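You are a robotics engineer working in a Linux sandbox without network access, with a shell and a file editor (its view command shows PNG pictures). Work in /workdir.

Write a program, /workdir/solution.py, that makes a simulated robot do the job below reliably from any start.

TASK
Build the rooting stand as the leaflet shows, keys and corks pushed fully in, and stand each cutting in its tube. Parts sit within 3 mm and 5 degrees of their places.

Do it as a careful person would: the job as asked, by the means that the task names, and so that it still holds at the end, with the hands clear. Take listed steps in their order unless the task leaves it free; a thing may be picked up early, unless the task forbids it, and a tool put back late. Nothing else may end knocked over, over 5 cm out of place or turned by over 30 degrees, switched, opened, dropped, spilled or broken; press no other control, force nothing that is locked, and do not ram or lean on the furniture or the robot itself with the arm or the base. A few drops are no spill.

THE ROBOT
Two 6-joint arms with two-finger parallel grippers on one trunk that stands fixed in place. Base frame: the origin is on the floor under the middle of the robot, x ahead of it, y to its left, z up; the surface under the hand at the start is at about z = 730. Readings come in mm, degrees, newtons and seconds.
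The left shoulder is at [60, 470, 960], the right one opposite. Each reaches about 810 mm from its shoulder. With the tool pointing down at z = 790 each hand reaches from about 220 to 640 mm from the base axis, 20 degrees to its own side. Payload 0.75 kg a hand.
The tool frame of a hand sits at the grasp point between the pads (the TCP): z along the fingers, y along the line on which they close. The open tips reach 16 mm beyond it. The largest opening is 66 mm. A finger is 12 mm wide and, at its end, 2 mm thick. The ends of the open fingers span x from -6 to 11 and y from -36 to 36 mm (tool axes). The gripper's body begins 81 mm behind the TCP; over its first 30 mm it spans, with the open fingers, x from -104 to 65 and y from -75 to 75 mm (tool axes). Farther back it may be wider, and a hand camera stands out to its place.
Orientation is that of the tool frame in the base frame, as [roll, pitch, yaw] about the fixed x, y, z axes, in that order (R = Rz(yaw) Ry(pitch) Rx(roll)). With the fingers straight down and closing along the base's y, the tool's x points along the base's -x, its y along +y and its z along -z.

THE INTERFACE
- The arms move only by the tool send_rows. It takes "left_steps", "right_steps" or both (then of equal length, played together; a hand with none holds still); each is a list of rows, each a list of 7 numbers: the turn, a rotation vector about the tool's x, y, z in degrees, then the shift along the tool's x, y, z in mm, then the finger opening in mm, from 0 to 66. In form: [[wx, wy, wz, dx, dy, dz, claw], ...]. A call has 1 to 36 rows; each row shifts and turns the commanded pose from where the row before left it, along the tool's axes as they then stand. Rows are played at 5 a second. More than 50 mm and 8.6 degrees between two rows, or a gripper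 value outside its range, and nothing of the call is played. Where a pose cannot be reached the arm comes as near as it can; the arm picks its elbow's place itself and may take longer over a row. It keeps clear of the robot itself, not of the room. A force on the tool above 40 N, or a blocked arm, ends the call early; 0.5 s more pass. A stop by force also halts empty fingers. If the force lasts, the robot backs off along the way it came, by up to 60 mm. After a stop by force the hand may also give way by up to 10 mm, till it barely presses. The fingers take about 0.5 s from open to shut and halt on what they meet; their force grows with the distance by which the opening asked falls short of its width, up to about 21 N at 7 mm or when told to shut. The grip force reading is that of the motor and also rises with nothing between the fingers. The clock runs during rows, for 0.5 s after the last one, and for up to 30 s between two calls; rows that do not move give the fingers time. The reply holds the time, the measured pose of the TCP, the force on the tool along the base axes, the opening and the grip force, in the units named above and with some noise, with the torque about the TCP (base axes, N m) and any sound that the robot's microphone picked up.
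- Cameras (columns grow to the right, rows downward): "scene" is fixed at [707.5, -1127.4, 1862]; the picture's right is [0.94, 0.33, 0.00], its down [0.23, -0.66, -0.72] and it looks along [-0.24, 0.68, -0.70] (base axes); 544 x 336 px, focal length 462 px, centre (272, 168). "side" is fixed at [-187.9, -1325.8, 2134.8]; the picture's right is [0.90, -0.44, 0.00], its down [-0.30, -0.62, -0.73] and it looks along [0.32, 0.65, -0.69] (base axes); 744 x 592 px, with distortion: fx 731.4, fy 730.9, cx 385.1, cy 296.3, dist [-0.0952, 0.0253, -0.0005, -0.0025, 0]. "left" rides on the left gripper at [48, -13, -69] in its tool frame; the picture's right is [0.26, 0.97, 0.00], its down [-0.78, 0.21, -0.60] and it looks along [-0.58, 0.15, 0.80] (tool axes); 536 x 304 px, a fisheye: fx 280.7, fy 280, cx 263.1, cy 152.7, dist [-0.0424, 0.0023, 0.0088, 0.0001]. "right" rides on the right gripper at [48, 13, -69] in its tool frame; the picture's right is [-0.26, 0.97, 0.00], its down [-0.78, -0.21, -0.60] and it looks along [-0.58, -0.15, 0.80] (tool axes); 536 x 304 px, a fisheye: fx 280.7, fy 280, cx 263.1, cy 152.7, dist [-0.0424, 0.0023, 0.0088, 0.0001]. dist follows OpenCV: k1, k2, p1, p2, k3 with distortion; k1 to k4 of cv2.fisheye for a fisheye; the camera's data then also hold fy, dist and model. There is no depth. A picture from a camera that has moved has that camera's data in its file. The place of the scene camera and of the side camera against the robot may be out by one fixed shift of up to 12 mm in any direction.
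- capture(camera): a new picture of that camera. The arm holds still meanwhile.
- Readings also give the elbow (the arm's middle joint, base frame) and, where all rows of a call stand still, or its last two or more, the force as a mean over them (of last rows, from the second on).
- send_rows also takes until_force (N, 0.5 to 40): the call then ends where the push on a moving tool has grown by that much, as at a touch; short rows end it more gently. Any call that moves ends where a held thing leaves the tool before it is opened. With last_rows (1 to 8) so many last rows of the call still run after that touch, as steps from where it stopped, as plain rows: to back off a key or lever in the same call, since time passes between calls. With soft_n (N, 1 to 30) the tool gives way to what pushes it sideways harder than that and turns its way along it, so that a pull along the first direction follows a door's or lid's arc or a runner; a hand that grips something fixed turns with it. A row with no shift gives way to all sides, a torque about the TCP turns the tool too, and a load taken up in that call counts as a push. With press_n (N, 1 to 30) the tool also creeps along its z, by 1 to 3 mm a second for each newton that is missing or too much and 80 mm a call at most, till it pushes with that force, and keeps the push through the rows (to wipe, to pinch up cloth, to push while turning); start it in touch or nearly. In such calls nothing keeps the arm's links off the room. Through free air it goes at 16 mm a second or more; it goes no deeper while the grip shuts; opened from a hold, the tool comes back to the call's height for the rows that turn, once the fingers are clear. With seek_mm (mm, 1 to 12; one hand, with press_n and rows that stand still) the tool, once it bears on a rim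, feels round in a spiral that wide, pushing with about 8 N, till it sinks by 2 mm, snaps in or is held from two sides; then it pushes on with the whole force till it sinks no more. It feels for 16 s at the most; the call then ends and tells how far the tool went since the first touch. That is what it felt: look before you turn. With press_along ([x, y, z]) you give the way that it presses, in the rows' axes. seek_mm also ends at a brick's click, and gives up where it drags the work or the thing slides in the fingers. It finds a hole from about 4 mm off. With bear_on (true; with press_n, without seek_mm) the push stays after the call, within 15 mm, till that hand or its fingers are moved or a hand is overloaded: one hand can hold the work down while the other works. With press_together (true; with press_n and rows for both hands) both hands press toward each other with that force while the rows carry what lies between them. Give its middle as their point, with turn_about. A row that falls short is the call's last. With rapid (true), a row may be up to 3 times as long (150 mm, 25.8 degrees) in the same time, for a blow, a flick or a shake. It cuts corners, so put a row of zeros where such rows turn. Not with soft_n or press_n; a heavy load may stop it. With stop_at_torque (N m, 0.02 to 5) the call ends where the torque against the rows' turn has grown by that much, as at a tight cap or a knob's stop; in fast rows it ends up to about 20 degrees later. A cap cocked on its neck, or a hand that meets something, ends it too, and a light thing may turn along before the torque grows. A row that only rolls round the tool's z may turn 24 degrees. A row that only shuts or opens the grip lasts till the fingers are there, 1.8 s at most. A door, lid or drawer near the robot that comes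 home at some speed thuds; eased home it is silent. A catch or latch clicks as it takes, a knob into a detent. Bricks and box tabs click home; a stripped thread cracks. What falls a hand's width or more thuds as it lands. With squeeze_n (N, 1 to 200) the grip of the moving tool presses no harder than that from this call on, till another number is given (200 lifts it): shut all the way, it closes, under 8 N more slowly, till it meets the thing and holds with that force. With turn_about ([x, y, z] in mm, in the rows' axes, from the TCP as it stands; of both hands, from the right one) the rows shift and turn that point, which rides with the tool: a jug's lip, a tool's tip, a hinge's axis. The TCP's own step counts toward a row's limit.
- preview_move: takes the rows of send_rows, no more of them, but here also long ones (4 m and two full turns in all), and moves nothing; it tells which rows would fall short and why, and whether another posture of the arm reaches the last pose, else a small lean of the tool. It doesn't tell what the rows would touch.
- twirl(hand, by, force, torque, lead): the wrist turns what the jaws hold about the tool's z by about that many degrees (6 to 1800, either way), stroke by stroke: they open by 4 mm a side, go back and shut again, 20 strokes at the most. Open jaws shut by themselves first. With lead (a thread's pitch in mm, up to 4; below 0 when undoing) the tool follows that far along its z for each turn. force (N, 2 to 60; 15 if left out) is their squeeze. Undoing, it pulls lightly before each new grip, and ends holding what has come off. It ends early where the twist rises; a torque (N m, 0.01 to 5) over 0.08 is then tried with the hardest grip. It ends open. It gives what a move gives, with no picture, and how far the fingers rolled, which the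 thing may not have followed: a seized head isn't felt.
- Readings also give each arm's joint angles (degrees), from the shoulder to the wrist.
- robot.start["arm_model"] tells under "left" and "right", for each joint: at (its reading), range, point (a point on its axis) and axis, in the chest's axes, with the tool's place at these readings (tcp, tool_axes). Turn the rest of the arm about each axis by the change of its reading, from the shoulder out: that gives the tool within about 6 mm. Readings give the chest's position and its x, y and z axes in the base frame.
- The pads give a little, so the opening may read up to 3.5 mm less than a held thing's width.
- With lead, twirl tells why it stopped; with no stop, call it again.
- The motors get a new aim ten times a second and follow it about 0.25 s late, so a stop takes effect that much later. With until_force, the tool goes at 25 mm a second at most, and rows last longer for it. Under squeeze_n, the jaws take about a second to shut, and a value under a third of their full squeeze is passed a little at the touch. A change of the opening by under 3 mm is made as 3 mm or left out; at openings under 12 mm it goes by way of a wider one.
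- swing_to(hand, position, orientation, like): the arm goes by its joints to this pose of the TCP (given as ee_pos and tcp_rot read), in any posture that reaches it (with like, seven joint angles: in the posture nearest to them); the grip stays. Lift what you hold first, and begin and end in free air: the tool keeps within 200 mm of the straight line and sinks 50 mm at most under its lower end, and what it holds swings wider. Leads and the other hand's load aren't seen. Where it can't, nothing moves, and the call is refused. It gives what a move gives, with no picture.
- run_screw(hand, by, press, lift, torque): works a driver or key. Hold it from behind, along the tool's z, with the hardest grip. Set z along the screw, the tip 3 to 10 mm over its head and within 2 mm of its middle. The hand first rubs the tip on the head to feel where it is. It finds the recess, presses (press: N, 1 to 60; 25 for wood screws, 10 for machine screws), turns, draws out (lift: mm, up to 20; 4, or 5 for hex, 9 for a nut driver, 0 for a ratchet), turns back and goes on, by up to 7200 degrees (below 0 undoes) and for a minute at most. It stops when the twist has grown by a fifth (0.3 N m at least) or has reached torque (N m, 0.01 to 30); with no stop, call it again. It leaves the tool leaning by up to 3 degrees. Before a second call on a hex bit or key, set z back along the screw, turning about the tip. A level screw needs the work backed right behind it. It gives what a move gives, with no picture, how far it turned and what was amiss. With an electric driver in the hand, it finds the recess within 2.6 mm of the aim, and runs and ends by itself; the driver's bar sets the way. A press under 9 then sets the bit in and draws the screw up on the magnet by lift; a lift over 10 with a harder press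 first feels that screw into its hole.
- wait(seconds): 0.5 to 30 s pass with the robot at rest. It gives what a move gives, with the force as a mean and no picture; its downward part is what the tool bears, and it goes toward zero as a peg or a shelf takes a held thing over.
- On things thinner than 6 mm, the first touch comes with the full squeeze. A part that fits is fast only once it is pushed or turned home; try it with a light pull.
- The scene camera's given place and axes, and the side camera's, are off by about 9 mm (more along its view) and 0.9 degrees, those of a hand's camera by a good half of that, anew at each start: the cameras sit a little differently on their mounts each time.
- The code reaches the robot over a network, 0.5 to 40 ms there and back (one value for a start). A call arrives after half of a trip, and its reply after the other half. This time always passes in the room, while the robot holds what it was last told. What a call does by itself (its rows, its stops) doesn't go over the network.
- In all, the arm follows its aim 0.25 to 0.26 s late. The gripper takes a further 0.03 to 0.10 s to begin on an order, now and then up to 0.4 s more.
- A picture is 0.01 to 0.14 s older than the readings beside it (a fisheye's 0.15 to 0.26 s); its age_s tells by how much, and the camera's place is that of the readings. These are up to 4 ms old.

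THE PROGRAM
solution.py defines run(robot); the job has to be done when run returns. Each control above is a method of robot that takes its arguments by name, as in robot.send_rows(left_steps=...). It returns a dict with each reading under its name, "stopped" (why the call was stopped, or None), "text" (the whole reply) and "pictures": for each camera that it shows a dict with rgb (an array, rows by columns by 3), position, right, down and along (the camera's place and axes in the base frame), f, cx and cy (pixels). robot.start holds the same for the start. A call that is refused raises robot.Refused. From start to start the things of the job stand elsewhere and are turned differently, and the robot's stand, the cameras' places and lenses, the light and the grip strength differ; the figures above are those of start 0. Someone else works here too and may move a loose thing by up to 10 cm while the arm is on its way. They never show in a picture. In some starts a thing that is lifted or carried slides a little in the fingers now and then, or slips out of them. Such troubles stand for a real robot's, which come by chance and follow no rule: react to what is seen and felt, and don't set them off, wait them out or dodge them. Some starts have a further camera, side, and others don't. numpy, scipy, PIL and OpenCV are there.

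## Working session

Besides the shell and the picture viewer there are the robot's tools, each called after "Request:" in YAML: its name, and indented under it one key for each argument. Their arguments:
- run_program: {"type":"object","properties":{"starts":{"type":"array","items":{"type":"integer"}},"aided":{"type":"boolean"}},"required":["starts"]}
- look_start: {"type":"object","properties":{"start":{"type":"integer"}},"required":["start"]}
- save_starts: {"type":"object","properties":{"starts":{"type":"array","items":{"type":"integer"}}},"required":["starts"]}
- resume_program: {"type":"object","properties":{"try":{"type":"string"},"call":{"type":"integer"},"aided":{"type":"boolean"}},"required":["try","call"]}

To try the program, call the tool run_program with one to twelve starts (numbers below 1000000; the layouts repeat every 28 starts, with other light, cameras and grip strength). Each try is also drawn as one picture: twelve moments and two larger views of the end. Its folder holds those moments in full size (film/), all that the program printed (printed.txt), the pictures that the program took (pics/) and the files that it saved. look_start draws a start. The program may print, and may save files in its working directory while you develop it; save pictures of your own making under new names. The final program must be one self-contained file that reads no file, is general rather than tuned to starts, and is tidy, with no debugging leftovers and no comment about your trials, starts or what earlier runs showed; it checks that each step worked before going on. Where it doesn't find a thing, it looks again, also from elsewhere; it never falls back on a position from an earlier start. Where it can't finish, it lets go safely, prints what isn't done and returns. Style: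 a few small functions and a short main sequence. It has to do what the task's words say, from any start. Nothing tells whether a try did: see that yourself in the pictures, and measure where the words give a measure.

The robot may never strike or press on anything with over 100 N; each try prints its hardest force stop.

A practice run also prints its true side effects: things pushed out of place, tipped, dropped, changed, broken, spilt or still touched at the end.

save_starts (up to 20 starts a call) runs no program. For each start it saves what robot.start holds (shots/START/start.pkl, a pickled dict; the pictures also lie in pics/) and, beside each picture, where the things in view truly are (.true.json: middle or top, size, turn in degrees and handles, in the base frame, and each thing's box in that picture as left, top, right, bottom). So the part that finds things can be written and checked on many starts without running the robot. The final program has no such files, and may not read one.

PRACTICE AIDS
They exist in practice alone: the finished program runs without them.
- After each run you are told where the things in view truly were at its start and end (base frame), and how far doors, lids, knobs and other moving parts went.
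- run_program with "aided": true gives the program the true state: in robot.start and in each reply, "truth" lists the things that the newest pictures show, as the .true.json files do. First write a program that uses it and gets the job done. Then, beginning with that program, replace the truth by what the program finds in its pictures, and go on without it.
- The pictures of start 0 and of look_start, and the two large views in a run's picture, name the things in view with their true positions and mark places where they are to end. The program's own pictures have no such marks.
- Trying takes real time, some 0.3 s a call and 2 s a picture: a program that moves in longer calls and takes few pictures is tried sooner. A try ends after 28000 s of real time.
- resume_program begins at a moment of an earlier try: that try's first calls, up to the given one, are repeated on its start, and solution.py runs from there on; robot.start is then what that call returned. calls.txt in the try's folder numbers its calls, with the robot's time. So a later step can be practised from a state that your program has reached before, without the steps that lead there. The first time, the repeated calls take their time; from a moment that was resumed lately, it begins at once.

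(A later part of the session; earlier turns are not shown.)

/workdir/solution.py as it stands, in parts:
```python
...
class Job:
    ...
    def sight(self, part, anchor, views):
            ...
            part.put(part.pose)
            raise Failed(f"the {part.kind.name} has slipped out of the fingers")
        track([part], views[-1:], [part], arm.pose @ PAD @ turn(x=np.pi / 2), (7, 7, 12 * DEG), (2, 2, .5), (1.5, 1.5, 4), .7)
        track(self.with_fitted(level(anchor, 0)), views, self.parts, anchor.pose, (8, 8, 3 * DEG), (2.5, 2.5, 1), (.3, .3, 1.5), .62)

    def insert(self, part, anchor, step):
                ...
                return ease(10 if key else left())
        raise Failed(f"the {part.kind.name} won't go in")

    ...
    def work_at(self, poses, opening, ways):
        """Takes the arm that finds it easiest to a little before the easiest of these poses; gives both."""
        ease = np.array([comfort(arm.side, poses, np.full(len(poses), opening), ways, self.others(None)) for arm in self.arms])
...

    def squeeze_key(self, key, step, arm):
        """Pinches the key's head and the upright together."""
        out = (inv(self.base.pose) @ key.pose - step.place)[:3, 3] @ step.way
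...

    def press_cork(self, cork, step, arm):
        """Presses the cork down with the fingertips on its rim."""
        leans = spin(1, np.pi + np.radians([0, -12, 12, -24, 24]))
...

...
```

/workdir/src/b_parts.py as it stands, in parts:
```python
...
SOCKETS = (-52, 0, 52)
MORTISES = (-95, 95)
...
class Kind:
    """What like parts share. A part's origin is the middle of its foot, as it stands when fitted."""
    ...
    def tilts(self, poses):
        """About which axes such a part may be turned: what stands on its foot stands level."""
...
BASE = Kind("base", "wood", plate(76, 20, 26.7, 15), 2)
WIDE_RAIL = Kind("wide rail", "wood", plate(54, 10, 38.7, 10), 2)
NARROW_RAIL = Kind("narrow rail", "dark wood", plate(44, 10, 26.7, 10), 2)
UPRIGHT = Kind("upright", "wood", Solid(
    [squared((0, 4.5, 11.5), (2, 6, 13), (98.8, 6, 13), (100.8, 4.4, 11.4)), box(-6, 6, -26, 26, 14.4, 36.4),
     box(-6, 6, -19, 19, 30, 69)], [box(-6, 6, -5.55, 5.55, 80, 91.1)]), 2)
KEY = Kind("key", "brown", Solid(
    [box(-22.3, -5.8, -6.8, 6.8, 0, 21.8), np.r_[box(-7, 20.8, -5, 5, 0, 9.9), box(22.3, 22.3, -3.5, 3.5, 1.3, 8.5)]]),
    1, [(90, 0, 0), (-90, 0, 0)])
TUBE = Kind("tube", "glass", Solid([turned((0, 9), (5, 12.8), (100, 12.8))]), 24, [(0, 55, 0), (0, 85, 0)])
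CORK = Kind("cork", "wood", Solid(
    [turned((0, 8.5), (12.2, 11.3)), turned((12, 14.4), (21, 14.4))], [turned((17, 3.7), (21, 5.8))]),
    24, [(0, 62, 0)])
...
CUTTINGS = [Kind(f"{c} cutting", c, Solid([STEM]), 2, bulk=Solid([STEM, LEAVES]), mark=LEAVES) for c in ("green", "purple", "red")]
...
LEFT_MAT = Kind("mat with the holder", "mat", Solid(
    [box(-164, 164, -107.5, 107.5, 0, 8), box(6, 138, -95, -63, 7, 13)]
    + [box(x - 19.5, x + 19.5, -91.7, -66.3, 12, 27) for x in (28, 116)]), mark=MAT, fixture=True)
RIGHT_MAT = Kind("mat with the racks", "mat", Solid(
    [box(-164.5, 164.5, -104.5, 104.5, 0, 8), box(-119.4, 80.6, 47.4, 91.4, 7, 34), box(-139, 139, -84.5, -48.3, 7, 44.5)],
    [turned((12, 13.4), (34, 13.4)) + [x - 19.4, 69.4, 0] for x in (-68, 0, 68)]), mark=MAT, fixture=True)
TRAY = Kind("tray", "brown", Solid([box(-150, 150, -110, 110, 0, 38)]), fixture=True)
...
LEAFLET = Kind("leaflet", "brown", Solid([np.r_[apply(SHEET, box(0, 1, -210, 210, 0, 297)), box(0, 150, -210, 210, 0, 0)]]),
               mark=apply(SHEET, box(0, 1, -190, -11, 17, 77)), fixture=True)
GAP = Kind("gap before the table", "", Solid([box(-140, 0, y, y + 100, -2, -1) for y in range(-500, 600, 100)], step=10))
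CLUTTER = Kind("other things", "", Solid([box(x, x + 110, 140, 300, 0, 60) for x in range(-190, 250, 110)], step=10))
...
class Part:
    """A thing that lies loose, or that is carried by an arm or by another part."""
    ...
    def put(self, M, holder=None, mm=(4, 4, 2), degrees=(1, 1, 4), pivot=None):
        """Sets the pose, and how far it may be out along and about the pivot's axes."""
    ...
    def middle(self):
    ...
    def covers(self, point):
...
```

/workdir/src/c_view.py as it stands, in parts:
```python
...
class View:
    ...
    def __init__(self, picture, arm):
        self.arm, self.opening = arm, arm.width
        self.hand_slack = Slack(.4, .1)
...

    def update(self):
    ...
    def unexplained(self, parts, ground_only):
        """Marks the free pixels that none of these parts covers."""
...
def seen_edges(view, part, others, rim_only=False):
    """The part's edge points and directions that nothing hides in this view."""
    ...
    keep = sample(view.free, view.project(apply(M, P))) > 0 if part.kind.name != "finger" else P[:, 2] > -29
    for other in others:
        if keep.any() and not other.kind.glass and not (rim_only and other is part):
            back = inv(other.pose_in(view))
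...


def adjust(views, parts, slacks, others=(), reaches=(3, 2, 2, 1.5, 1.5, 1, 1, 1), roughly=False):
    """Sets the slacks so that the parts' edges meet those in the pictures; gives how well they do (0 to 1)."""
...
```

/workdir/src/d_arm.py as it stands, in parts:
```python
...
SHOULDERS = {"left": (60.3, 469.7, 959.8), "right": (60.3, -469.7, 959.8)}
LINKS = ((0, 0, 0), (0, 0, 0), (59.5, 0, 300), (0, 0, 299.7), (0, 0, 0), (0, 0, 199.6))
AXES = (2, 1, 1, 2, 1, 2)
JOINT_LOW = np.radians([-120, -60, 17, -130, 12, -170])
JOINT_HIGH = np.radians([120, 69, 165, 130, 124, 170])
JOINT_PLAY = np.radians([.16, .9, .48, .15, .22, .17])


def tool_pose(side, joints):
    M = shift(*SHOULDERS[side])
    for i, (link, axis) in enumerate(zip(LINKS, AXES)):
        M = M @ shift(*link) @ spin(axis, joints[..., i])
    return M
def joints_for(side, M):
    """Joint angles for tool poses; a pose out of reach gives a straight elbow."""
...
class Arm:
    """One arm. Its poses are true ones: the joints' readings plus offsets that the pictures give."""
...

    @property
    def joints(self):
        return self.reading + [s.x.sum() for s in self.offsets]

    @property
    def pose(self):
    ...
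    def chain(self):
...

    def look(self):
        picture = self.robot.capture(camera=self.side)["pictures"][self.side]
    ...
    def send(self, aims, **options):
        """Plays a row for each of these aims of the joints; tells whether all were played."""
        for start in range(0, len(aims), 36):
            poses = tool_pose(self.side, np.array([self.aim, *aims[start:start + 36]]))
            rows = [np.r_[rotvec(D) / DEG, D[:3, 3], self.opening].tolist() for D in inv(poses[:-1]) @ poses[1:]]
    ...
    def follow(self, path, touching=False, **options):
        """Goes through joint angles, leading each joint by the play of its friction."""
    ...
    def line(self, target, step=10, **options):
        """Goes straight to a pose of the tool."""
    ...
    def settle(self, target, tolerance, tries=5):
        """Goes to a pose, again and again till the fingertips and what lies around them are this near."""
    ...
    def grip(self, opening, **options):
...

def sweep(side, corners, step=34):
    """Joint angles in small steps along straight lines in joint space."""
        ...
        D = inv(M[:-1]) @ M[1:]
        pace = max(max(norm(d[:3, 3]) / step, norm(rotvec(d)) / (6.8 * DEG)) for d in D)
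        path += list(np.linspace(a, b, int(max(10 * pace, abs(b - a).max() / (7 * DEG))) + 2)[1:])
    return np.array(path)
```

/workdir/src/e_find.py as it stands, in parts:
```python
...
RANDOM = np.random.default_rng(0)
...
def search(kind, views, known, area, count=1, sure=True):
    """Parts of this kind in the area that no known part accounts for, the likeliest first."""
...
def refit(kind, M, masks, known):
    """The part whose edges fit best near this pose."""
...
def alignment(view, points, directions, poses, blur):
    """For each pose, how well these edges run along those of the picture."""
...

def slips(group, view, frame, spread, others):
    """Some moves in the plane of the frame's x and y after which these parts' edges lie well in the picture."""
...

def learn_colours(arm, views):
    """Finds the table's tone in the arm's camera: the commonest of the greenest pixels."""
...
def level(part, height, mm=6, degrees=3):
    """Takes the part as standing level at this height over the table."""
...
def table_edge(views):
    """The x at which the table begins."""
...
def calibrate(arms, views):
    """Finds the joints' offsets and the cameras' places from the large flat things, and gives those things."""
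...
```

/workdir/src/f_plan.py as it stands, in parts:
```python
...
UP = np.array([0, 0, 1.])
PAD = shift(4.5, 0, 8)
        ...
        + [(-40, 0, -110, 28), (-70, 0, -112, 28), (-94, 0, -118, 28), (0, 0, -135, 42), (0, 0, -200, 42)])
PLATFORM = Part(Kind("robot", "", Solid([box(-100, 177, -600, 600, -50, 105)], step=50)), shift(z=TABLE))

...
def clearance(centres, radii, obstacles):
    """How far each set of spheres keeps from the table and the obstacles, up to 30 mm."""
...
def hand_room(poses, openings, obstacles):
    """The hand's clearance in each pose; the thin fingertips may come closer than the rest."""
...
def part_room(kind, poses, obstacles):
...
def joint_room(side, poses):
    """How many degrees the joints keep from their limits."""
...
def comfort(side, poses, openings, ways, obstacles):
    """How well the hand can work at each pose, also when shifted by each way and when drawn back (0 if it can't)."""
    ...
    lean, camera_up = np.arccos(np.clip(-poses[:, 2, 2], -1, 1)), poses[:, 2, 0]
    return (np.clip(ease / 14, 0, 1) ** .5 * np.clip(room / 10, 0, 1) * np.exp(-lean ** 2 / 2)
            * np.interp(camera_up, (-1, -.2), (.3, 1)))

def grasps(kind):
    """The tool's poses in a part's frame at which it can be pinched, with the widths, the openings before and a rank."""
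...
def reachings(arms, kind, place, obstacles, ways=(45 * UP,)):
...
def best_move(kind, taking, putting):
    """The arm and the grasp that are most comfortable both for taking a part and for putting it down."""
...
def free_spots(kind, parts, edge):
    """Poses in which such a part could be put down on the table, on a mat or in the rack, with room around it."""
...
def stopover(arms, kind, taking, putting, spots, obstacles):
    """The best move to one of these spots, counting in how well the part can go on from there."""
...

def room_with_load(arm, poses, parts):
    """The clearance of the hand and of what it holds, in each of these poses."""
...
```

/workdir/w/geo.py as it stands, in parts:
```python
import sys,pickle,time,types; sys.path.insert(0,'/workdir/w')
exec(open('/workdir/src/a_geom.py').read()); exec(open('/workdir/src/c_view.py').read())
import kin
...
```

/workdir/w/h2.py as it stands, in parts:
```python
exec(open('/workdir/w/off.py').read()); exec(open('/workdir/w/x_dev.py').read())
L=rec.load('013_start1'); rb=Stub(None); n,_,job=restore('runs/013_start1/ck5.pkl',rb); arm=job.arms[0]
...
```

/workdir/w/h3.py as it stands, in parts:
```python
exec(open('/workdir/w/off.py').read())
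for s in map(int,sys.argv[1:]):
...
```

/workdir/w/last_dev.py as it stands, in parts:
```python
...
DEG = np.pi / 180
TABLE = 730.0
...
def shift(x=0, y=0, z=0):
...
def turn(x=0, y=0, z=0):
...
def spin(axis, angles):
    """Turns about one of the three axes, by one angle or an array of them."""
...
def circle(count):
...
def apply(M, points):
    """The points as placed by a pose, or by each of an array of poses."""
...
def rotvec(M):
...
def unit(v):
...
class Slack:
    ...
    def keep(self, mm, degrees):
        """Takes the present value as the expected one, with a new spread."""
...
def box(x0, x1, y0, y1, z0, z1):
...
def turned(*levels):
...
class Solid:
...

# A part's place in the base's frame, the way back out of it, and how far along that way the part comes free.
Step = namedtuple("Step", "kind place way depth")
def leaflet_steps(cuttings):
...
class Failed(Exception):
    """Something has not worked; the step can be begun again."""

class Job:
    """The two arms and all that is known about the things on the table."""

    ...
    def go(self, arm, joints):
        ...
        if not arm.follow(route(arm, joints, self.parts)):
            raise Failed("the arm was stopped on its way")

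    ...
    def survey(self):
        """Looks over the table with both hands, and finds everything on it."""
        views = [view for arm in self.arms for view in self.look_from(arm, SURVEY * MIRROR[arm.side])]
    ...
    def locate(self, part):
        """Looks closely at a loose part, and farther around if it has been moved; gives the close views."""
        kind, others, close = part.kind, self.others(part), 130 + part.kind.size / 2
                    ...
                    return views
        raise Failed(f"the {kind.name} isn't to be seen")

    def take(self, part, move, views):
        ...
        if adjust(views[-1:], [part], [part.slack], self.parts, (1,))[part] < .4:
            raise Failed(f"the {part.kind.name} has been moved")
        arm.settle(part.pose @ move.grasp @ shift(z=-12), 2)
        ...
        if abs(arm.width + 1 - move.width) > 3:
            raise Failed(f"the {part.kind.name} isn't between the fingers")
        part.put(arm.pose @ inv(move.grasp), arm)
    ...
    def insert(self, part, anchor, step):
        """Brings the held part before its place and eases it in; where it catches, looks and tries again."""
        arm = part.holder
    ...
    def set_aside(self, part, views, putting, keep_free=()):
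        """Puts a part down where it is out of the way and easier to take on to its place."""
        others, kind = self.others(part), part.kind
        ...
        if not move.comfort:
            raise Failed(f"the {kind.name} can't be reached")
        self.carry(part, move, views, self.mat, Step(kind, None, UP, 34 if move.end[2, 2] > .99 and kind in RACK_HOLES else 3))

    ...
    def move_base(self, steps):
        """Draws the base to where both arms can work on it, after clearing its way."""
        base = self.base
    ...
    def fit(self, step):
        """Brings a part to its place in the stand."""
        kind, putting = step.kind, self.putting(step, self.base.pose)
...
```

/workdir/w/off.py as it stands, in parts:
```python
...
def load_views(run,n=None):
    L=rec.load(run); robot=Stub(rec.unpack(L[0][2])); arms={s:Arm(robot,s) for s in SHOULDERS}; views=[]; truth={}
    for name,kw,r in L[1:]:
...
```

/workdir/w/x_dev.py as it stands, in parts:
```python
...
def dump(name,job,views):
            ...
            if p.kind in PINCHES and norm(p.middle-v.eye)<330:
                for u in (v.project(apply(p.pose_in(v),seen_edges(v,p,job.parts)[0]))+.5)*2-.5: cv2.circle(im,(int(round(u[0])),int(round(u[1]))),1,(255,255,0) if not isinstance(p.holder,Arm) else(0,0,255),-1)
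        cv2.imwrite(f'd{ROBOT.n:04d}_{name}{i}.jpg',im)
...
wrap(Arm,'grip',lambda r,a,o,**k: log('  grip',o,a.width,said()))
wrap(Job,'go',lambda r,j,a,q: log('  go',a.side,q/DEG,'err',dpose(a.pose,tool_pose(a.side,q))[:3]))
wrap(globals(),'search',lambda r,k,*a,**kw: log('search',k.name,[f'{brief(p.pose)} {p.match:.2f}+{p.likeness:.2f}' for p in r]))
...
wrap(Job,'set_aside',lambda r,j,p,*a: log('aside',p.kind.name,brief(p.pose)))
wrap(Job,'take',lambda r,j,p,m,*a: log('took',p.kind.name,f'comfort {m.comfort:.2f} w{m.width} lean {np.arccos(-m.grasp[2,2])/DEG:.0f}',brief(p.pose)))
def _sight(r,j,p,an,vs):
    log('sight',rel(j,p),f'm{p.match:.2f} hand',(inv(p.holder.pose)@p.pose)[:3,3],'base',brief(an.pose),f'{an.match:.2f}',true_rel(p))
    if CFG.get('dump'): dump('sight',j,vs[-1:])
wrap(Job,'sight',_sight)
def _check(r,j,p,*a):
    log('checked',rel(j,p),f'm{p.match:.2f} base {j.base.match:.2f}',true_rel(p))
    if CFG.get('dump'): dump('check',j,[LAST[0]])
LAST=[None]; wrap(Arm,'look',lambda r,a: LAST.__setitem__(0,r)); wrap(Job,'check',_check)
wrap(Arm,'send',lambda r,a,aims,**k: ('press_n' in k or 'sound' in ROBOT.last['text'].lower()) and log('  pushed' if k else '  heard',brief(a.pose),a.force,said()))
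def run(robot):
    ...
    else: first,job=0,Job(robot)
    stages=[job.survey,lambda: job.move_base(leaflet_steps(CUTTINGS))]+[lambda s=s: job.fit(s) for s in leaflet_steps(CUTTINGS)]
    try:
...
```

View /workdir/w/a.png

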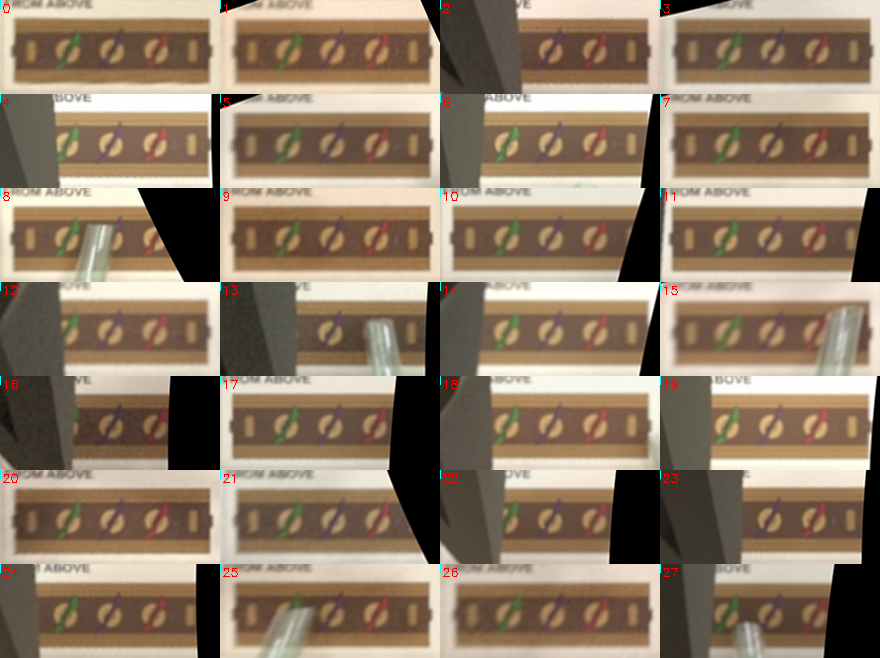

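```bash
cd /workdir; cp -r src w/src_013; python3 - <<'E'
import re
def sub(f,a,b,n=1):
    s=open(f'src/{f}').read(); assert s.count(a)>=1,(f,a); open(f'src/{f}','w').write(s.replace(a,b) if n==0 else s.replace(a,b,n))
# parts
sub('b_parts.py','TUBE = Kind("tube", "glass", Solid([turned((0, 9), (5, 12.8), (100, 12.8))]), 24, [(0, 55, 0), (0, 85, 0)])',
 'TUBE = Kind("tube", "glass", Solid([turned((0, 9), (5, 12.8), (100, 12.8))], [turned((-2000, 9), (100, 11.3))]),\n            24, [(0, 55, 0), (0, 85, 0)])')
# arms
sub('d_arm.py','''def tool_pose(side, joints):
    M = shift(*SHOULDERS[side])
    for i, (link, axis) in enumerate(zip(LINKS, AXES)):
''','''HAND_BULK = Kind("hand", "", Solid([np.r_[box(-1, 10, -16, 16, 13, 13), box(-27, 29, -42, 42, -78, -60)],
                                    box(-104, 70, -75, 75, -135, -78), box(-50, 50, -50, 50, -250, -135)], step=50))
FOREARM = Kind("forearm", "", Solid([box(-45, 45, -45, 45, -40, 330)], step=50))


def tool_pose(side, joints, count=6):
    """The tool's pose, or that of the link after so many joints."""
    M = shift(*SHOULDERS[side])
    for i, (link, axis) in enumerate(zip(LINKS[:count], AXES)):
''')
sub('d_arm.py','''JOINT_PLAY = np.radians([.16, .9, .48, .15, .22, .17])

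''','''JOINT_PLAY = np.radians([.16, .9, .48, .15, .22, .17])
''')
sub('d_arm.py','''    def look(self):''','''    @property
    def body(self):
        return [Part(HAND_BULK, self.pose), Part(FOREARM, tool_pose(self.side, self.joints, 3))]

    def look(self):''')
sub('d_arm.py','''        for start in range(0, len(aims), 36):
''','''        aims = sweep(self.side, [self.aim, *aims], 46, 8)
        for start in range(0, len(aims), 36):
''')
sub('d_arm.py','def sweep(side, corners, step=34):','def sweep(side, corners, mm=34, degrees=6.8):')
sub('d_arm.py','''        pace = max(max(norm(d[:3, 3]) / step, norm(rotvec(d)) / (6.8 * DEG)) for d in D)
''','''        pace = max(norm(D[:, :3, 3], axis=1).max() / mm, Rotation.from_matrix(D[:, :3, :3]).magnitude().max() / DEG / degrees)
''')
sub('d_arm.py','abs(b - a).max() / (7 * DEG)','abs(b - a).max() / DEG / degrees')
# finding
s=open('src/e_find.py').read(); a=s.index('def slips('); b=s.index('def learn_colours')
s=s[:a]+'''def slips(group, views, frame, spread, others):
    """Some moves in the plane of the frame's x and y after which these parts' edges lie well in the pictures."""
    outlines = {}
    for view in views:
        edges = [(inv(frame) @ part.pose, *seen_edges(view, part, others)) for part in group]
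        P = np.concatenate([apply(M, P) for M, P, _ in edges])
        D = np.concatenate([D @ M[:3, :3].T for M, _, D in edges])
        if len(P) > 10:
            outlines[view] = P[::1 + len(P) // 150], D[::1 + len(P) // 150]
    for share in (.3, .6, 1, 1) if outlines else ():
        best = np.zeros((1, 3))
        for step, blur, count in ((share, 5, 700), (.25, 3, 30), (.12, 3, 30), (.06, 1.5, 30)):
            best = (best[:8, None] + RANDOM.normal(size=(count, 3)) * step).reshape(-1, 3)
            moves = spin(2, best[:, 2] * spread[2] * DEG)
            moves[:, :2, 3] = best[:, :2] * spread[:2]
            scores = np.mean([alignment(v, *outline, frame @ moves, blur) for v, outline in outlines.items()], 0)
            order = np.argsort(.008 * (best ** 2).sum(1) - scores)
            best = best[order]
        yield frame @ moves[order[0]] @ inv(frame), .01 + .008 * (best[0] ** 2).sum()


def track(group, views, others, frame, spread, mm, degrees, enough):
    """Fits the group's first part anew, with what it carries. Unless it matches well enough, it may have slipped."""
    part, before, fits = group[0], group[0].pose, []
    slacks = [*(p.slack for p in group[1:]), *(v.hand_slack for v in views[:-1])]

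    def restore(M, values):
        part.put(M, part.holder)
        for slack, x in zip(slacks, values):
            slack.x = x
        for view in views:
            view.update()

    values = [s.x for s in slacks]
    for move, doubt in itertools.chain([(np.eye(4), 0)], slips(group, views, frame, spread, others)):
        part.put(move @ before, part.holder, mm, degrees, move @ frame)
        match = adjust(views, group, [part.slack, *slacks], others, np.geomspace(4, 1, 9))
        fits.append((match - doubt, part.pose, [s.x for s in slacks]))
        restore(before, values)
        if match > enough:
            break
    part.match, *best = max(fits, key=lambda fit: fit[0])
    restore(*best)


'''+s[b:]
open('src/e_find.py','w').write(s)
# planning
sub('f_plan.py','''    return (np.clip(ease / 14, 0, 1) ** .5 * np.clip(room / 10, 0, 1) * np.exp(-lean ** 2 / 2)
''','''    steadiness = np.interp(joints[0, :, 2] / DEG, (20, 65), (.5, 1))
    return (np.clip(ease / 10, 0, 1) ** .5 * np.clip(room / 10, 0, 1) * np.exp(-lean ** 2 / 2) * steadiness
''')
s=open('src/f_plan.py').read(); a=s.index('def room_with_load(')
s=s[:a]+'''def room_with_load(arm, joints, parts):
    """The clearance of the forearm, of the hand and of what it holds, in each of these postures."""
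    poses, obstacles = tool_pose(arm.side, joints), [p for p in parts if p.holder is not arm]
    rooms = [part_room(p.kind, poses @ inv(arm.pose) @ p.pose, obstacles) for p in parts if p.holder is arm]
    forearm = clearance(apply(tool_pose(arm.side, joints, 3), np.outer((60, 120, 180, 240), UP)), 45, obstacles).min(-1)
    return np.min([hand_room(poses, np.full(len(poses), arm.width), obstacles), forearm, *rooms], 0)


def route(arm, joints, parts):
    """Joint angles that lead to the given ones, raised or drawn in as far as is needed to keep clear, or None."""
    ends, best = np.array([arm.joints, joints]), (-np.inf, None, None)
    for detours in sorted(itertools.product(DETOURS, repeat=2), key=lambda pair: abs(np.array(pair)).sum()):
        vias = np.clip(ends + detours, np.minimum(ends, JOINT_LOW), np.maximum(ends, JOINT_HIGH))
        corners = [ends[0], *vias[np.any(detours, axis=1)], ends[1]]
        path = np.r_[ends[:1], sweep(arm.side, corners, 12)]
        room, places = room_with_load(arm, path, parts), tool_pose(arm.side, path)[:, :3, 3]
        slopes = [room[i] + .25 * norm(places - places[i], axis=1) - 2 for i in (0, -1)]
        spare = (room - np.minimum(np.minimum(*slopes), 20)).min()
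        if spare > best[0]:
            best = spare, corners, room.min() > min(room[0], room[-1], 6) - 4
        if spare >= 0:
            break
    return sweep(arm.side, best[1]) if best[2] else None


def viewpoints(arm, place, distance, count, parts, steep=.85):
    """Joint angles from which the arm's camera sees the place from well apart, the nearest first."""
    leans = spin(1, np.radians([180, 165, 150, 135, 120, 105]))
    sight = apply(arm.mount[0], distance * unit(np.array([0, -.3, 1])))
    poses = shift(*place) @ (circle(16)[:, None, None] @ leans[:, None] @ circle(12)).reshape(-1, 4, 4) @ shift(*-sight)
    joints = joints_for(arm.side, poses[joint_room(arm.side, poses) > 4])
    if len(joints):
        joints = joints[room_with_load(arm, joints, parts) > 18]
    eyes = (tool_pose(arm.side, joints) @ arm.mount[0])[:, :3, 3]
    lines = place + (eyes - place)[:, None] * np.linspace(.15, .8, 12)[:, None]
    merit = np.clip(clearance(lines, 0, [p for p in parts if not p.covers(place)]).min(1), 0, 8) / 8
    chosen, directions = [arm.joints], unit(eyes - place)
    apart = 1 - 2 * abs(directions[:, 2] - steep)
    for _ in range(min(count, len(joints))):
        i = (merit + apart - .12 * norm(joints - chosen[-1], axis=1)).argmax()
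        apart = np.minimum(apart, 1.3 * norm(np.cross(directions, directions[i]), axis=1))
        chosen.append(joints[i])
    return chosen[1:]
'''
s=s.replace('''PLATFORM = Part(''','''DETOURS = np.radians([(0, -back, bend, 0, 0, 0) for back, bend in ((0, 0), (5, 0), (10, 0), (18, 0), (30, 0), (20, 25), (40, 40))])
PLATFORM = Part(''')
open('src/f_plan.py','w').write(s)
E
cat > src/g_job.py <<'E'


# ---------------------------------------------------------------- the job

SURVEY = np.radians([
    [15, 5, 95, 15, 45, -150], [20, 25, 70, -15, 80, -135], [30, 35, 45, 0, 95, -135], [55, 10, 95, -30, 55, -150],
    [45, 15, 80, -30, 70, -60], [25, 15, 80, 15, 75, 15], [10, -15, 115, 15, 95, 15], [60, 40, 40, 0, 115, 30],
    [40, 5, 95, 0, 65, 60], [60, 40, 50, -15, 55, 135], [40, 45, 35, 15, 85, 105], [5, 15, 90, 30, 50, 135]])
PARK = np.radians([-20, -15, 100, 0, 85, 0])
MIRROR = {"left": np.array([-1, 1, 1, -1, 1, -1]), "right": 1}

# A part's place in the base's frame and the way back out of it. Along that way, the part comes free at depth,
# is safely guided from guided on, and may be let go at loose.
Step = namedtuple("Step", "kind place way depth guided loose")
ENDS = [turn(z=a) for a in (0, np.pi)]
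STEPS = [*(Step(UPRIGHT, shift(x, 0, 6.6), UP, 13.4, 0, 0) for x in MORTISES[::-1]),
         Step(WIDE_RAIL, shift(z=42.8), UP, 64.6, 0, 0), Step(NARROW_RAIL, shift(z=75.8), UP, 31.6, 0, 0),
         *(Step(KEY, end @ shift(-95.2, 0, 87.1), -end[:3, 0], 28.1, 19, 10) for end in ENDS),
         *(Step(TUBE, shift(x, 0, 6), UP, 79.8, 67, 2) for x in SOCKETS[::-1]),
         *(Step(CORK, shift(x, 0, 94), UP, 12, 3, 1) for x in SOCKETS[::-1]),
         *(Step(kind, shift(x, 0, 9) @ turn(z=60 * DEG), UP, 106, 92, 5) for kind, x in zip(CUTTINGS, SOCKETS[::-1]))]


class Failed(Exception):
    """Something has not worked; the step can be begun again."""


class Job:
    """The two arms and all that is known about the things on the table."""

    def __init__(self, robot):
        self.arms = [Arm(robot, side) for side in SHOULDERS]
        self.parts = [PLATFORM]

    def others(self, part):
        return [p for p in self.parts if p is not part]

    def with_fitted(self, part):
        return [part, *(p for p in self.parts if p.holder is part)]

    def loose(self, *kinds):
        return [p for p in self.parts if p.kind in kinds and not p.holder]

    def partner(self, arm):
        return self.arms[arm is self.arms[0]]

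    def around(self, arm):
        return self.parts + self.partner(arm).body

    def travel(self, arm, joints):
        """Takes an arm to these joint angles, if there is a clear way."""
        path = route(arm, joints, self.around(arm))
        if path is not None and not arm.follow(path):
            raise Failed("the arm was stopped on its way")
        return path is not None

    def park(self, arm):
        joints = PARK * MIRROR[arm.side]
        if abs(arm.joints - joints).max() > 5 * DEG and not self.travel(arm, joints):
            raise Failed("the arm has no clear way back")

    def go(self, arm, target):
        self.park(self.partner(arm))
        if joint_room(arm.side, target) < -3 or not self.travel(arm, joints_for(arm.side, target)):
            raise Failed("the arm has no clear way")

    def look_from(self, arm, postures):
        return [arm.look() for joints in postures if self.travel(arm, joints)]

    def look_at(self, place, distance):
        arm = self.arms[int(place[1] < 70)]
        self.park(self.partner(arm))
        arm.grip(66)
        return self.look_from(arm, viewpoints(arm, place, distance, 3, self.parts))

    def survey(self):
        """Looks over the table with both hands, and finds everything on it."""
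        views = []
        for arm in self.arms:
            self.park(self.partner(arm))
            views += self.look_from(arm, SURVEY * MIRROR[arm.side])
        parts = calibrate(self.arms, views)
        self.base, left, right = parts[0], parts[3].middle[1], parts[4].middle[1]
        self.edge, self.lane = table_edge(views), (left + right) / 2
        parts += search(UPRIGHT, views, parts[:3], (300, 700, left - 130, left), 2)
        for kind, area in ((LEAFLET, (620, 850, -300, 200)), (TRAY, (300, 700, -650, -300))):
            parts += search(kind, views, parts, area, sure=False)
        parts += [Part(GAP, shift(self.edge, 0, TABLE)), Part(CLUTTER, parts[3].pose)]
        for kind, count in (*((kind, 1) for kind in CUTTINGS), (KEY, 2), (CORK, 3), (TUBE, 3)):
            across = (left - 260, left + 115) if kind is KEY else (right - 160, left - 100)
            parts += search(kind, views, parts, (self.edge, 780, *across), count)
        self.parts += parts

    def locate(self, part):
        """Looks closely at a loose part, and farther around if it has been moved; gives the close views."""
        kind, others, close = part.kind, self.others(part), 130 + part.kind.size / 2
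        for distance, reach in ((close, 35), (340, 140), (close, 35)):
            x, y, _ = part.middle
            views = self.look_at(part.middle, distance)
            masks = {v: v.unexplained([] if kind in CUTTINGS else others, kind.glass) for v in views}
            found = [refit(kind, part.pose, masks, others), *search(kind, views, others, (x - reach, x + reach, y - reach, y + reach))]
            best = max(found, key=lambda p: p.match + p.likeness)
            if best.seen:
                part.put(best.pose)
                if distance == close:
                    return views
        raise Failed(f"the {kind.name} isn't to be seen")

    def take(self, part, move, views):
        """Pinches a part, with two looks at it on the way in."""
        arm = move.arm
        arm.grip(move.opening)
        self.go(arm, move.start @ move.grasp @ shift(z=-35))
        part.put(move.start, mm=2, degrees=part.kind.tilts(move.start) * 3 + .3)
        for back, tolerance, tries in ((18, 3, 2), (0, 1.5, 4)):
            views = [*views, arm.look()]
            adjust(views, [part], [part.slack, *(v.hand_slack for v in views[:-1])], self.parts)
            part.match = adjust(views[-1:], [part], [part.slack], self.parts, (1,))
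            if part.match < .4:
                raise Failed(f"the {part.kind.name} has been moved")
            arm.settle(part.pose @ move.grasp @ shift(z=-back), tolerance, tries)
        arm.grip(0)
        if abs(arm.width + 1 - move.width) > 3:
            raise Failed(f"the {part.kind.name} isn't between the fingers")
        part.put(arm.pose @ inv(move.grasp), arm)
        part.width = arm.width

    def release(self, part, opening, holder=None):
        arm = part.holder
        part.put(part.pose, holder, .5, .5)
        arm.grip(opening)
        arm.line(arm.pose @ shift(z=-35))

    def track_anchor(self, anchor, views, others):
        """Finds the stand or a mat as it lies to the hand in the last of these views."""
        for view in views[:-1]:
            view.hand_slack.keep(1.5, .2)
        track(self.with_fitted(level(anchor, 0)), views, others, anchor.pose, (8, 8, 3), (2.5, 2.5, 1), (.3, .3, 1.5), .62)
        for view in views:
            view.hand_slack.keep(0, 0)

    def sight(self, part, anchor, count):
        """Finds the held part and what it goes into; the free hand looks from so many new sides."""
        arm, watcher = part.holder, self.partner(part.holder)
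        if arm.width < part.width - 3:
            part.put(part.pose)
            raise Failed(f"the {part.kind.name} has slipped out of the fingers")
        watcher.grip(66)
        views = self.look_from(watcher, viewpoints(watcher, part.pose[:3, 3], 220, count, self.around(watcher), .5))
        views = [*(views or [watcher.look()]), arm.look()]
        self.track_anchor(anchor, views, self.parts + arm.body)
        track([part], views, self.parts + arm.body, arm.pose @ PAD @ turn(x=np.pi / 2), (7, 7, 10), (2, 2, 1), (1.5, 1.5, 4), .7)
        return views

    def insert(self, part, anchor, step):
        """Brings the held part before its place and eases it in; where it catches, looks and tries again."""
        arm, over = part.holder, UP * (1 - step.way[2])

        def tool(out, aside=(0, 0, 0)):
            return anchor.pose @ shift(*step.way * out + aside) @ step.place @ inv(part.pose) @ arm.pose

        def left():
            return (inv(anchor.pose) @ part.pose - step.place)[:3, 3] @ step.way

        def ease(until):
            wiggles = 0
            while left() > until + .5 and wiggles < 2:
                before = left()
                goal = max(before - (4 if before > step.depth - 12 else 6), until - 1.5)
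                arm.line(tool(goal), touching=True)
                if before - left() < .3 * (before - goal):
                    if left() < until + 2:
                        break
                    across = np.cross(step.way, (0, 1, 0))
                    ring = [tool(left() - 2, np.cos(a) * across * 1.2 + (0, 2.2 * np.sin(a), 0)) for a in np.arange(1, 11) * np.pi / 4]
                    arm.follow(joints_for(arm.side, np.array([*ring, tool(left() - 2)])), touching=True)
                    wiggles = wiggles + 1 if before - left() < 2 else 0

        self.go(arm, tool(step.depth + 12, 4 * over))
        self.sight(part, anchor, 2)
        for attempt in range(7):
            if step.guided and left() < step.depth + 5:
                arm.line(shift(*anchor.pose[:3, :3] @ step.way * (step.depth + 5 - left())) @ arm.pose)
            elif left() > step.depth + 6:
                arm.line(tool(step.depth + 5, 3 * over))
            arm.settle(tool(min(left() + 3, step.depth + 3)), 1, 4)
            ease(step.guided)
            self.sight(part, anchor, attempt % 2 * 2)
            if left() < step.guided + 4:
                return ease(step.loose if step.guided else left())
        raise Failed(f"the {part.kind.name} won't go in")

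    def lift(self, part):
        """Lifts the held part until it is clear."""
        heights = np.arange(45, 130, 20)
        room = part_room(part.kind, np.array([shift(z=z) @ part.pose for z in heights]), self.others(part))
        part.holder.line(shift(z=heights[np.argmax(room > 2)]) @ part.holder.pose)

    def set_down(self, part, place):
        """Lowers the held part to a place on the table, on a mat or in a rack."""
        mat = min(self.loose(LEFT_MAT, RIGHT_MAT), key=lambda p: norm(p.middle - place[:3, 3]))
        racked = part_room(part.kind, shift(6, 6, 6) @ place[None], [mat])[0] < 0
        self.insert(part, mat, Step(part.kind, inv(mat.pose) @ place, UP, *((34, 22, 1) if racked else (3, 0, 0))))

    def work_at(self, poses, opening):
        """Takes the arm that finds it easiest to a little before the easiest of these poses; gives both."""
        poses = poses.reshape(-1, 4, 4)
        ease = np.array([comfort(arm.side, poses, np.full(len(poses), opening), [], self.parts) for arm in self.arms])
        i, j = np.unravel_index(ease.argmax(), ease.shape)
        self.arms[i].grip(opening)
        self.go(self.arms[i], poses[j] @ shift(z=-25))
        self.track_anchor(self.base, [self.arms[i].look()], self.parts)
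        return self.arms[i], poses[j]

    def squeeze_key(self, key, step):
        """Pinches the key's head and the upright together."""
        out = (inv(self.base.pose) @ key.pose - step.place)[:3, 3] @ step.way
        pinch = step.place @ shift(-8 - out / 2, 0, 9.5) @ turn(y=-14 * DEG) @ turn(z=np.pi / 2) @ turn(y=np.pi)
        poses = self.base.pose @ pinch @ spin(1, np.array([0, -.3, .3]))[:, None] @ circle(2) @ shift(-4.5, 0, -13)
        arm, target = self.work_at(poses, min(out + 44, 66))
        arm.settle(target @ shift(z=-8), 2)
        arm.settle(target, 1.2, 3)
        for _ in range(2):
            arm.grip(0)
            arm.grip(arm.width + 12)
        arm.line(arm.pose @ shift(z=-35))
        return arm

    def press_cork(self, cork, step):
        """Presses the cork down with the fingertips on its rim."""
        leans = spin(1, np.pi + np.radians([0, -12, 12, -24, 24]))
        top = self.base.pose @ step.place @ shift(z=max(21, cork.middle[2] - TABLE - step.place[2, 3] + 10.5) + 2)
        arm, target = self.work_at(top @ circle(24)[:, None] @ leans @ shift(-4.5, 0, -13), 17)
        arm.settle(shift(z=2) @ target, 1.2)
        arm.line(shift(z=-4) @ target, touching=True)
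        arm.send([arm.aim] * 10, press_n=25, press_along=(-UP @ arm.pose[:3, :3]).tolist())
        arm.line(shift(z=10) @ target)
        arm.line(arm.pose @ shift(z=-25))
        return arm

    def check(self, part, step, arm):
        """Looks from two sides how far the part is from its place."""
        watcher = self.partner(arm)
        watcher.grip(66)
        views = [*self.look_from(watcher, viewpoints(watcher, part.middle, 220, 1, self.around(watcher), .5)), arm.look()]
        part.put(part.pose)
        self.track_anchor(self.base, views, self.parts + arm.body)
        frame = self.base.pose @ step.place @ turn(x=np.pi / 2)
        part.put(part.pose, self.base)
        track([part], views, self.parts + arm.body, frame, 1 + 9 * abs(step.way[[0, 2, 1]]), 2, 2, .72)
        part.put(part.pose, self.base, .5, .5)
        return norm(part.middle - apply(self.base.pose @ step.place, part.kind.middle))

    def set_aside(self, part, views, putting, keep_free=()):
        """Puts a part down where it is out of the way and easier to take on to its place."""
        others, kind = self.others(part), part.kind
        spots = free_spots(kind, [*others, *keep_free], self.edge)
        move = stopover(self.arms, kind, reachings(self.arms, kind, part.pose, others), putting, spots, others)
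        if not move.comfort:
            raise Failed(f"the {kind.name} can't be reached")
        self.take(part, move, views)
        self.lift(part)
        self.set_down(part, move.end)
        self.release(part, move.opening)

    def putting(self, step, base):
        way = base[:3, :3] @ step.way * (step.depth + 12)
        putting = reachings(self.arms, step.kind, base @ step.place, self.parts, (way, way + 10 * UP))
        if step.kind is KEY:
            for values, _ in putting.values():
                values *= grasps(KEY)[0][:, 0, 0] < -.5
        return putting

    def move_base(self):
        """Draws the base to where both arms can work on it, after clearing its way."""
        base = self.base
        place = shift(max(345, self.edge + 100), np.clip(20, self.lane - 32, self.lane + 32), TABLE) @ turn(z=30 * DEG)
        way = min(inv(base.pose) @ place @ BASE.symmetries, key=lambda D: norm(rotvec(D)))
        swept = [Part(BASE, base.pose @ pose(rotvec(way) * t, way[:3, 3] * t)) for t in np.linspace(0, 1, 8)]
        for part in self.loose(KEY, TUBE, CORK):
            if part_room(part.kind, shift(z=3) @ part.pose[None], swept) < 0 or min(BASE.solid.distance(apply(inv(p.pose), part.middle)) for p in swept) < 28:
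                step = next(s for s in STEPS if s.kind is part.kind)
                self.set_aside(part, self.locate(part), self.putting(step, place), swept)
        views = self.locate(base)
        others = self.others(base)
        move = best_move(BASE, reachings(self.arms, BASE, base.pose, others), reachings(self.arms, BASE, place, others))
        self.take(base, move, views)
        move.arm.line(shift(z=2) @ move.end @ move.grasp, 8)
        move.arm.line(move.end @ move.grasp)
        self.release(base, move.opening)
        self.locate(base)
        if base.pose[:2, 0] @ place[:2, 0] < 0:
            base.put(base.pose @ turn(z=np.pi))

    def fit(self, step):
        """Brings a part to its place in the stand."""
        kind, putting = step.kind, self.putting(step, self.base.pose)

        def direct(part):
            return best_move(kind, reachings(self.arms, kind, part.pose, self.others(part)), putting)

        part = max(self.loose(kind), key=lambda p: direct(p).comfort)
        for _ in range(3):
            views = self.locate(part)
            if direct(part).comfort > .04:
                break
            self.set_aside(part, views, putting)
        move = direct(part)
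        self.take(part, move, views)
        self.lift(part)
        self.insert(part, self.base, step._replace(place=inv(self.base.pose) @ move.end))
        self.release(part, move.opening, self.base)
        if kind in (KEY, CORK):
            self.check(part, step, move.arm)
            arm = (self.squeeze_key if kind is KEY else self.press_cork)(part, step)
            part.put(self.base.pose @ step.place, self.base)
            self.check(part, step, arm)
        else:
            part.put(self.base.pose @ step.place, self.base)
            self.check(part, step, move.arm)
E
python3 - <<'E'
s=open('/workdir/w/x_dev.py').read()
s=s.replace("wrap(Job,'go',lambda r,j,a,q: log('  go',a.side,q/DEG,'err',dpose(a.pose,tool_pose(a.side,q))[:3]))","wrap(Job,'travel',lambda r,j,a,q: log('  go' if r else 'NOWAY',a.side,(q/DEG).round(),'err',dpose(a.pose,tool_pose(a.side,q))[:3],said()))")
s=s.replace("def _sight(r,j,p,an,vs):","def _sight(vs,j,p,an,n):").replace("dump('sight',j,vs[-1:])","dump('sight',j,vs)")
s=s.replace("log('checked',rel(j,p),f'm{p.match:.2f} base {j.base.match:.2f}',true_rel(p))","log('checked',f'{r:.1f}',rel(j,p),f'm{p.match:.2f} base {j.base.match:.2f}',true_rel(p))")
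s=s.replace("dump('check',j,[LAST[0]])","dump('check',j,LAST[-2:])").replace("LAST=[None]; wrap(Arm,'look',lambda r,a: LAST.__setitem__(0,r))","import collections; LAST=[]; wrap(Arm,'look',lambda r,a: (LAST.append(r),LAST.__delitem__(slice(0,-4))))")
s=s.replace("f'comfort {m.comfort:.2f} w{m.width}","f'm{p.match:.2f} comfort {m.comfort:.2f} w{m.width}")
s=s.replace("stages=[job.survey,lambda: job.move_base(leaflet_steps(CUTTINGS))]+[lambda s=s: job.fit(s) for s in leaflet_steps(CUTTINGS)]","stages=[job.survey,job.move_base]+[lambda s=s: job.fit(s) for s in STEPS]")
s=s.replace("seen_edges(v,p,job.parts)[0]","seen_edges(v,p,job.parts+job.partner(v.arm).body)[0]")
open('/workdir/w/x_dev.py','w').write(s)
E
```

```text
(no output)
```

```bash
cd /workdir; python3 - <<'E'
def sub(f,a,b,n=1):
    p=f if '/' in f else f'src/{f}'; s=open(p).read(); assert s.count(a)>=1,(f,a); open(p,'w').write(s.replace(a,b) if n==0 else s.replace(a,b,n))
sub('c_view.py',"self.arm, self.opening = arm, arm.width","self.arm, self.opening, self.blockers = arm, arm.width, arm.partner.body")
sub('c_view.py',"    for other in others:\n        if keep.any()","    for other in (*others, *view.blockers):\n        if keep.any()")
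sub('f_plan.py',"poses, obstacles = tool_pose(arm.side, joints), [p for p in parts if p.holder is not arm]","poses, obstacles = tool_pose(arm.side, joints), [p for p in parts if p.holder is not arm] + arm.partner.body")
sub('f_plan.py',"[p for p in parts if not p.covers(place)]).min(1)","[p for p in parts if not p.covers(place)] + arm.partner.body).min(1)")
g='g_job.py'
sub(g,"        self.parts = [PLATFORM]\n","        self.arms[0].partner, self.arms[1].partner = self.arms[::-1]\n        self.parts = [PLATFORM]\n")
sub(g,'''    def partner(self, arm):
        return self.arms[arm is self.arms[0]]

    def around(self, arm):
        return self.parts + self.partner(arm).body

''','')
sub(g,"self.partner(arm)","arm.partner",0); sub(g,"self.partner(part.holder)","part.holder.partner"); sub(g,"self.around(arm)","self.parts",0); sub(g,"self.around(watcher)","self.parts",0); sub(g,"self.parts + arm.body","self.parts",0)
sub(g,"def track_anchor(self, anchor, views, others):","def track_anchor(self, anchor, views):"); sub(g,"views, others, anchor.pose","views, self.parts, anchor.pose")
sub(g,"self.track_anchor(anchor, views, self.parts)","self.track_anchor(anchor, views)"); sub(g,"        part.put(part.pose)\n        self.track_anchor(self.base, views, self.parts)","        self.track_anchor(self.base, views)")
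sub(g,"        part.put(part.pose, self.base)\n        track(","        track(")
sub(g,'''        self.arms[i].grip(opening)
        self.go(self.arms[i], poses[j] @ shift(z=-25))
        self.track_anchor(self.base, [self.arms[i].look()], self.parts)
        return self.arms[i], poses[j]''','''        arm, on_base = self.arms[i], inv(self.base.pose) @ poses[j]
        arm.grip(opening)
        self.go(arm, poses[j] @ shift(z=-25))
        self.track_anchor(self.base, [arm.look()])
        return arm, self.base.pose @ on_base''')
sub(g,"(34, 22, 1) if racked else (3, 0, 0))))","34 if racked else 3, 0, 0))"); sub(g,"UP, *(34 if","UP, 34 if")
sub(g,"UP, 12, 3, 1)","UP, 12, 4, 1)")
sub('w/x_dev.py',"job.parts+job.partner(v.arm).body","job.parts")
sub('w/off.py',"views=[]; truth={}","views=[]; truth={}; arms['left'].partner,arms['right'].partner=arms['right'],arms['left']")
E
grep -n "racked" src/g_job.py
cat > w/h4.py <<'E'
exec(open('/workdir/w/off.py').read()); exec(open('/workdir/w/x_dev.py').read())
rb=Stub(None); n,_,job=restore('runs/013_start21/ck2.pkl',rb); job.arms[0].partner,job.arms[1].partner=job.arms[::-1]
def setq(a,q): a.reading=q+a.reading-a.joints
print([(p.kind.name,p.middle.round()) for p in job.parts if p.kind in CUTTINGS])
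for step in STEPS:
    t=time.time(); k=step.kind; put=job.putting(step,job.base.pose)
    ms=[(best_move(k,reachings(job.arms,k,p.pose,job.others(p)),put),p) for p in job.loose(k)]; m,p=max(ms,key=lambda x:x[0].comfort); a=m.arm; w=a.partner
    way=job.base.pose[:3,:3]@step.way*(step.depth+12); T=shift(*way)@m.end@m.grasp
    setq(a,joints_for(a.side,T)); a.width=m.width; setq(w,PARK*MIRROR[w.side]); w.width=66; p.put(a.pose@inv(m.grasp),a); t1=time.time()
    vp=viewpoints(w,p.pose[:3,3],220,2,job.parts,.5); out=''; t2=time.time()
    for q in [*vp,PARK*MIRROR[w.side]]:
        r=route(w,q,job.parts); setq(w,q); d=unit((w.pose@w.mount[0])[:3,3]-p.pose[:3,3]); out+=f" az{np.arctan2(d[1],d[0])/DEG:.0f} el{np.arcsin(d[2])/DEG:.0f} rows{None if r is None else len(r)} room{None if r is None else room_with_load(w,r,job.parts).min().round()};"
    print(k.name[:8],a.side,f'c{m.comfort:.2f} lean{np.arccos(-T[2,2])/DEG:.0f} az{np.arctan2(T[1,2],T[0,2])/DEG:.0f} elb{a.joints[2]/DEG:.0f}',out,f't {t1-t:.1f} {t2-t1:.1f} {time.time()-t2:.1f}')
    p.put(m.end,job.base)
E
python3 w/h4.py
```

```text
197:        racked = part_room(part.kind, shift(6, 6, 6) @ place[None], [mat])[0] < 0
198:        self.insert(part, mat, Step(part.kind, inv(mat.pose) @ place, UP, 34 if racked else 3, 0, 0))
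[('green cutting', array([ 438., -269.,  888.])), ('purple cutting', array([ 537., -265.,  888.])), ('red cutting', array([ 347., -270.,  890.]))]
upright left c0.97 lean0 az33 elb61  az-84 el30 rows23 room19.0; az-51 el30 rows17 room16.0; az-102 el32 rows31 room24.0; t 0.2 0.0 0.4
upright left c0.68 lean10 az-59 elb76  az-43 el23 rows26 room19.0; az-17 el26 rows26 room15.0; az-86 el37 rows32 room23.0; t 0.1 0.1 0.9
wide rai left c0.61 lean0 az33 elb64  az-106 el30 rows23 room23.0; az-50 el26 rows26 room23.0; az-94 el28 rows25 room24.0; t 0.1 0.1 0.2
narrow r left c0.64 lean0 az33 elb64  az-106 el30 rows23 room23.0; az-50 el26 rows26 room23.0; az-94 el28 rows25 room24.0; t 0.1 0.1 0.2
key left c0.70 lean0 az33 elb59  az-16 el34 rows22 room13.0; az-151 el30 rowsNone roomNone; az-82 el34 rows26 room22.0; t 0.1 0.1 1.3
key left c0.67 lean0 az33 elb54  az-73 el26 rows22 room24.0; az-88 el23 rows10 room20.0; az-104 el27 rows20 room22.0; t 0.1 0.0 0.0
tube left c0.65 lean10 az-135 elb57  az-91 el33 rows23 room24.0; az-157 el33 rows33 room15.0; az-99 el29 rows31 room16.0; t 4.1 0.0 1.3
tube right c0.76 lean10 az90 elb58  az84 el30 rows21 room24.0; az39 el25 rows12 room24.0; az95 el32 rows29 room24.0; t 2.9 0.1 0.0
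tube right c0.59 lean20 az15 elb81  az84 el30 rows21 room24.0; az39 el25 rows12 room24.0; az90 el31 rows30 room24.0; t 1.9 0.1 0.0
cork right c0.85 lean20 az75 elb60  az84 el30 rows20 room24.0; az29 el29 rows16 room19.0; az100 el31 rows32 room24.0; t 1.0 0.1 0.0
cork right c0.89 lean20 az90 elb75  az84 el30 rows20 room24.0; az39 el25 rows12 room21.0; az95 el30 rows29 room24.0; t 0.9 0.1 0.0
cork right c0.44 lean20 az-30 elb66  az61 el29 rows17 room24.0; az88 el19 rows7 room24.0; az90 el29 rows20 room24.0; t 0.6 0.1 0.0
green cu right c0.51 lean20 az90 elb38  az84 el30 rows19 room24.0; az29 el29 rows16 room24.0; az100 el31 rows32 room24.0; t 0.1 0.1 0.0
purple c right c0.55 lean20 az90 elb63  az84 el30 rows20 room24.0; az-164 el29 rows41 room24.0; az95 el30 rows43 room22.0; t 0.1 0.1 0.7
red cutt right c0.57 lean20 az90 elb79  az84 el30 rows21 room24.0; az141 el29 rows26 room24.0; az90 el28 rows28 room24.0; t 0.1 0.1 0.3
```

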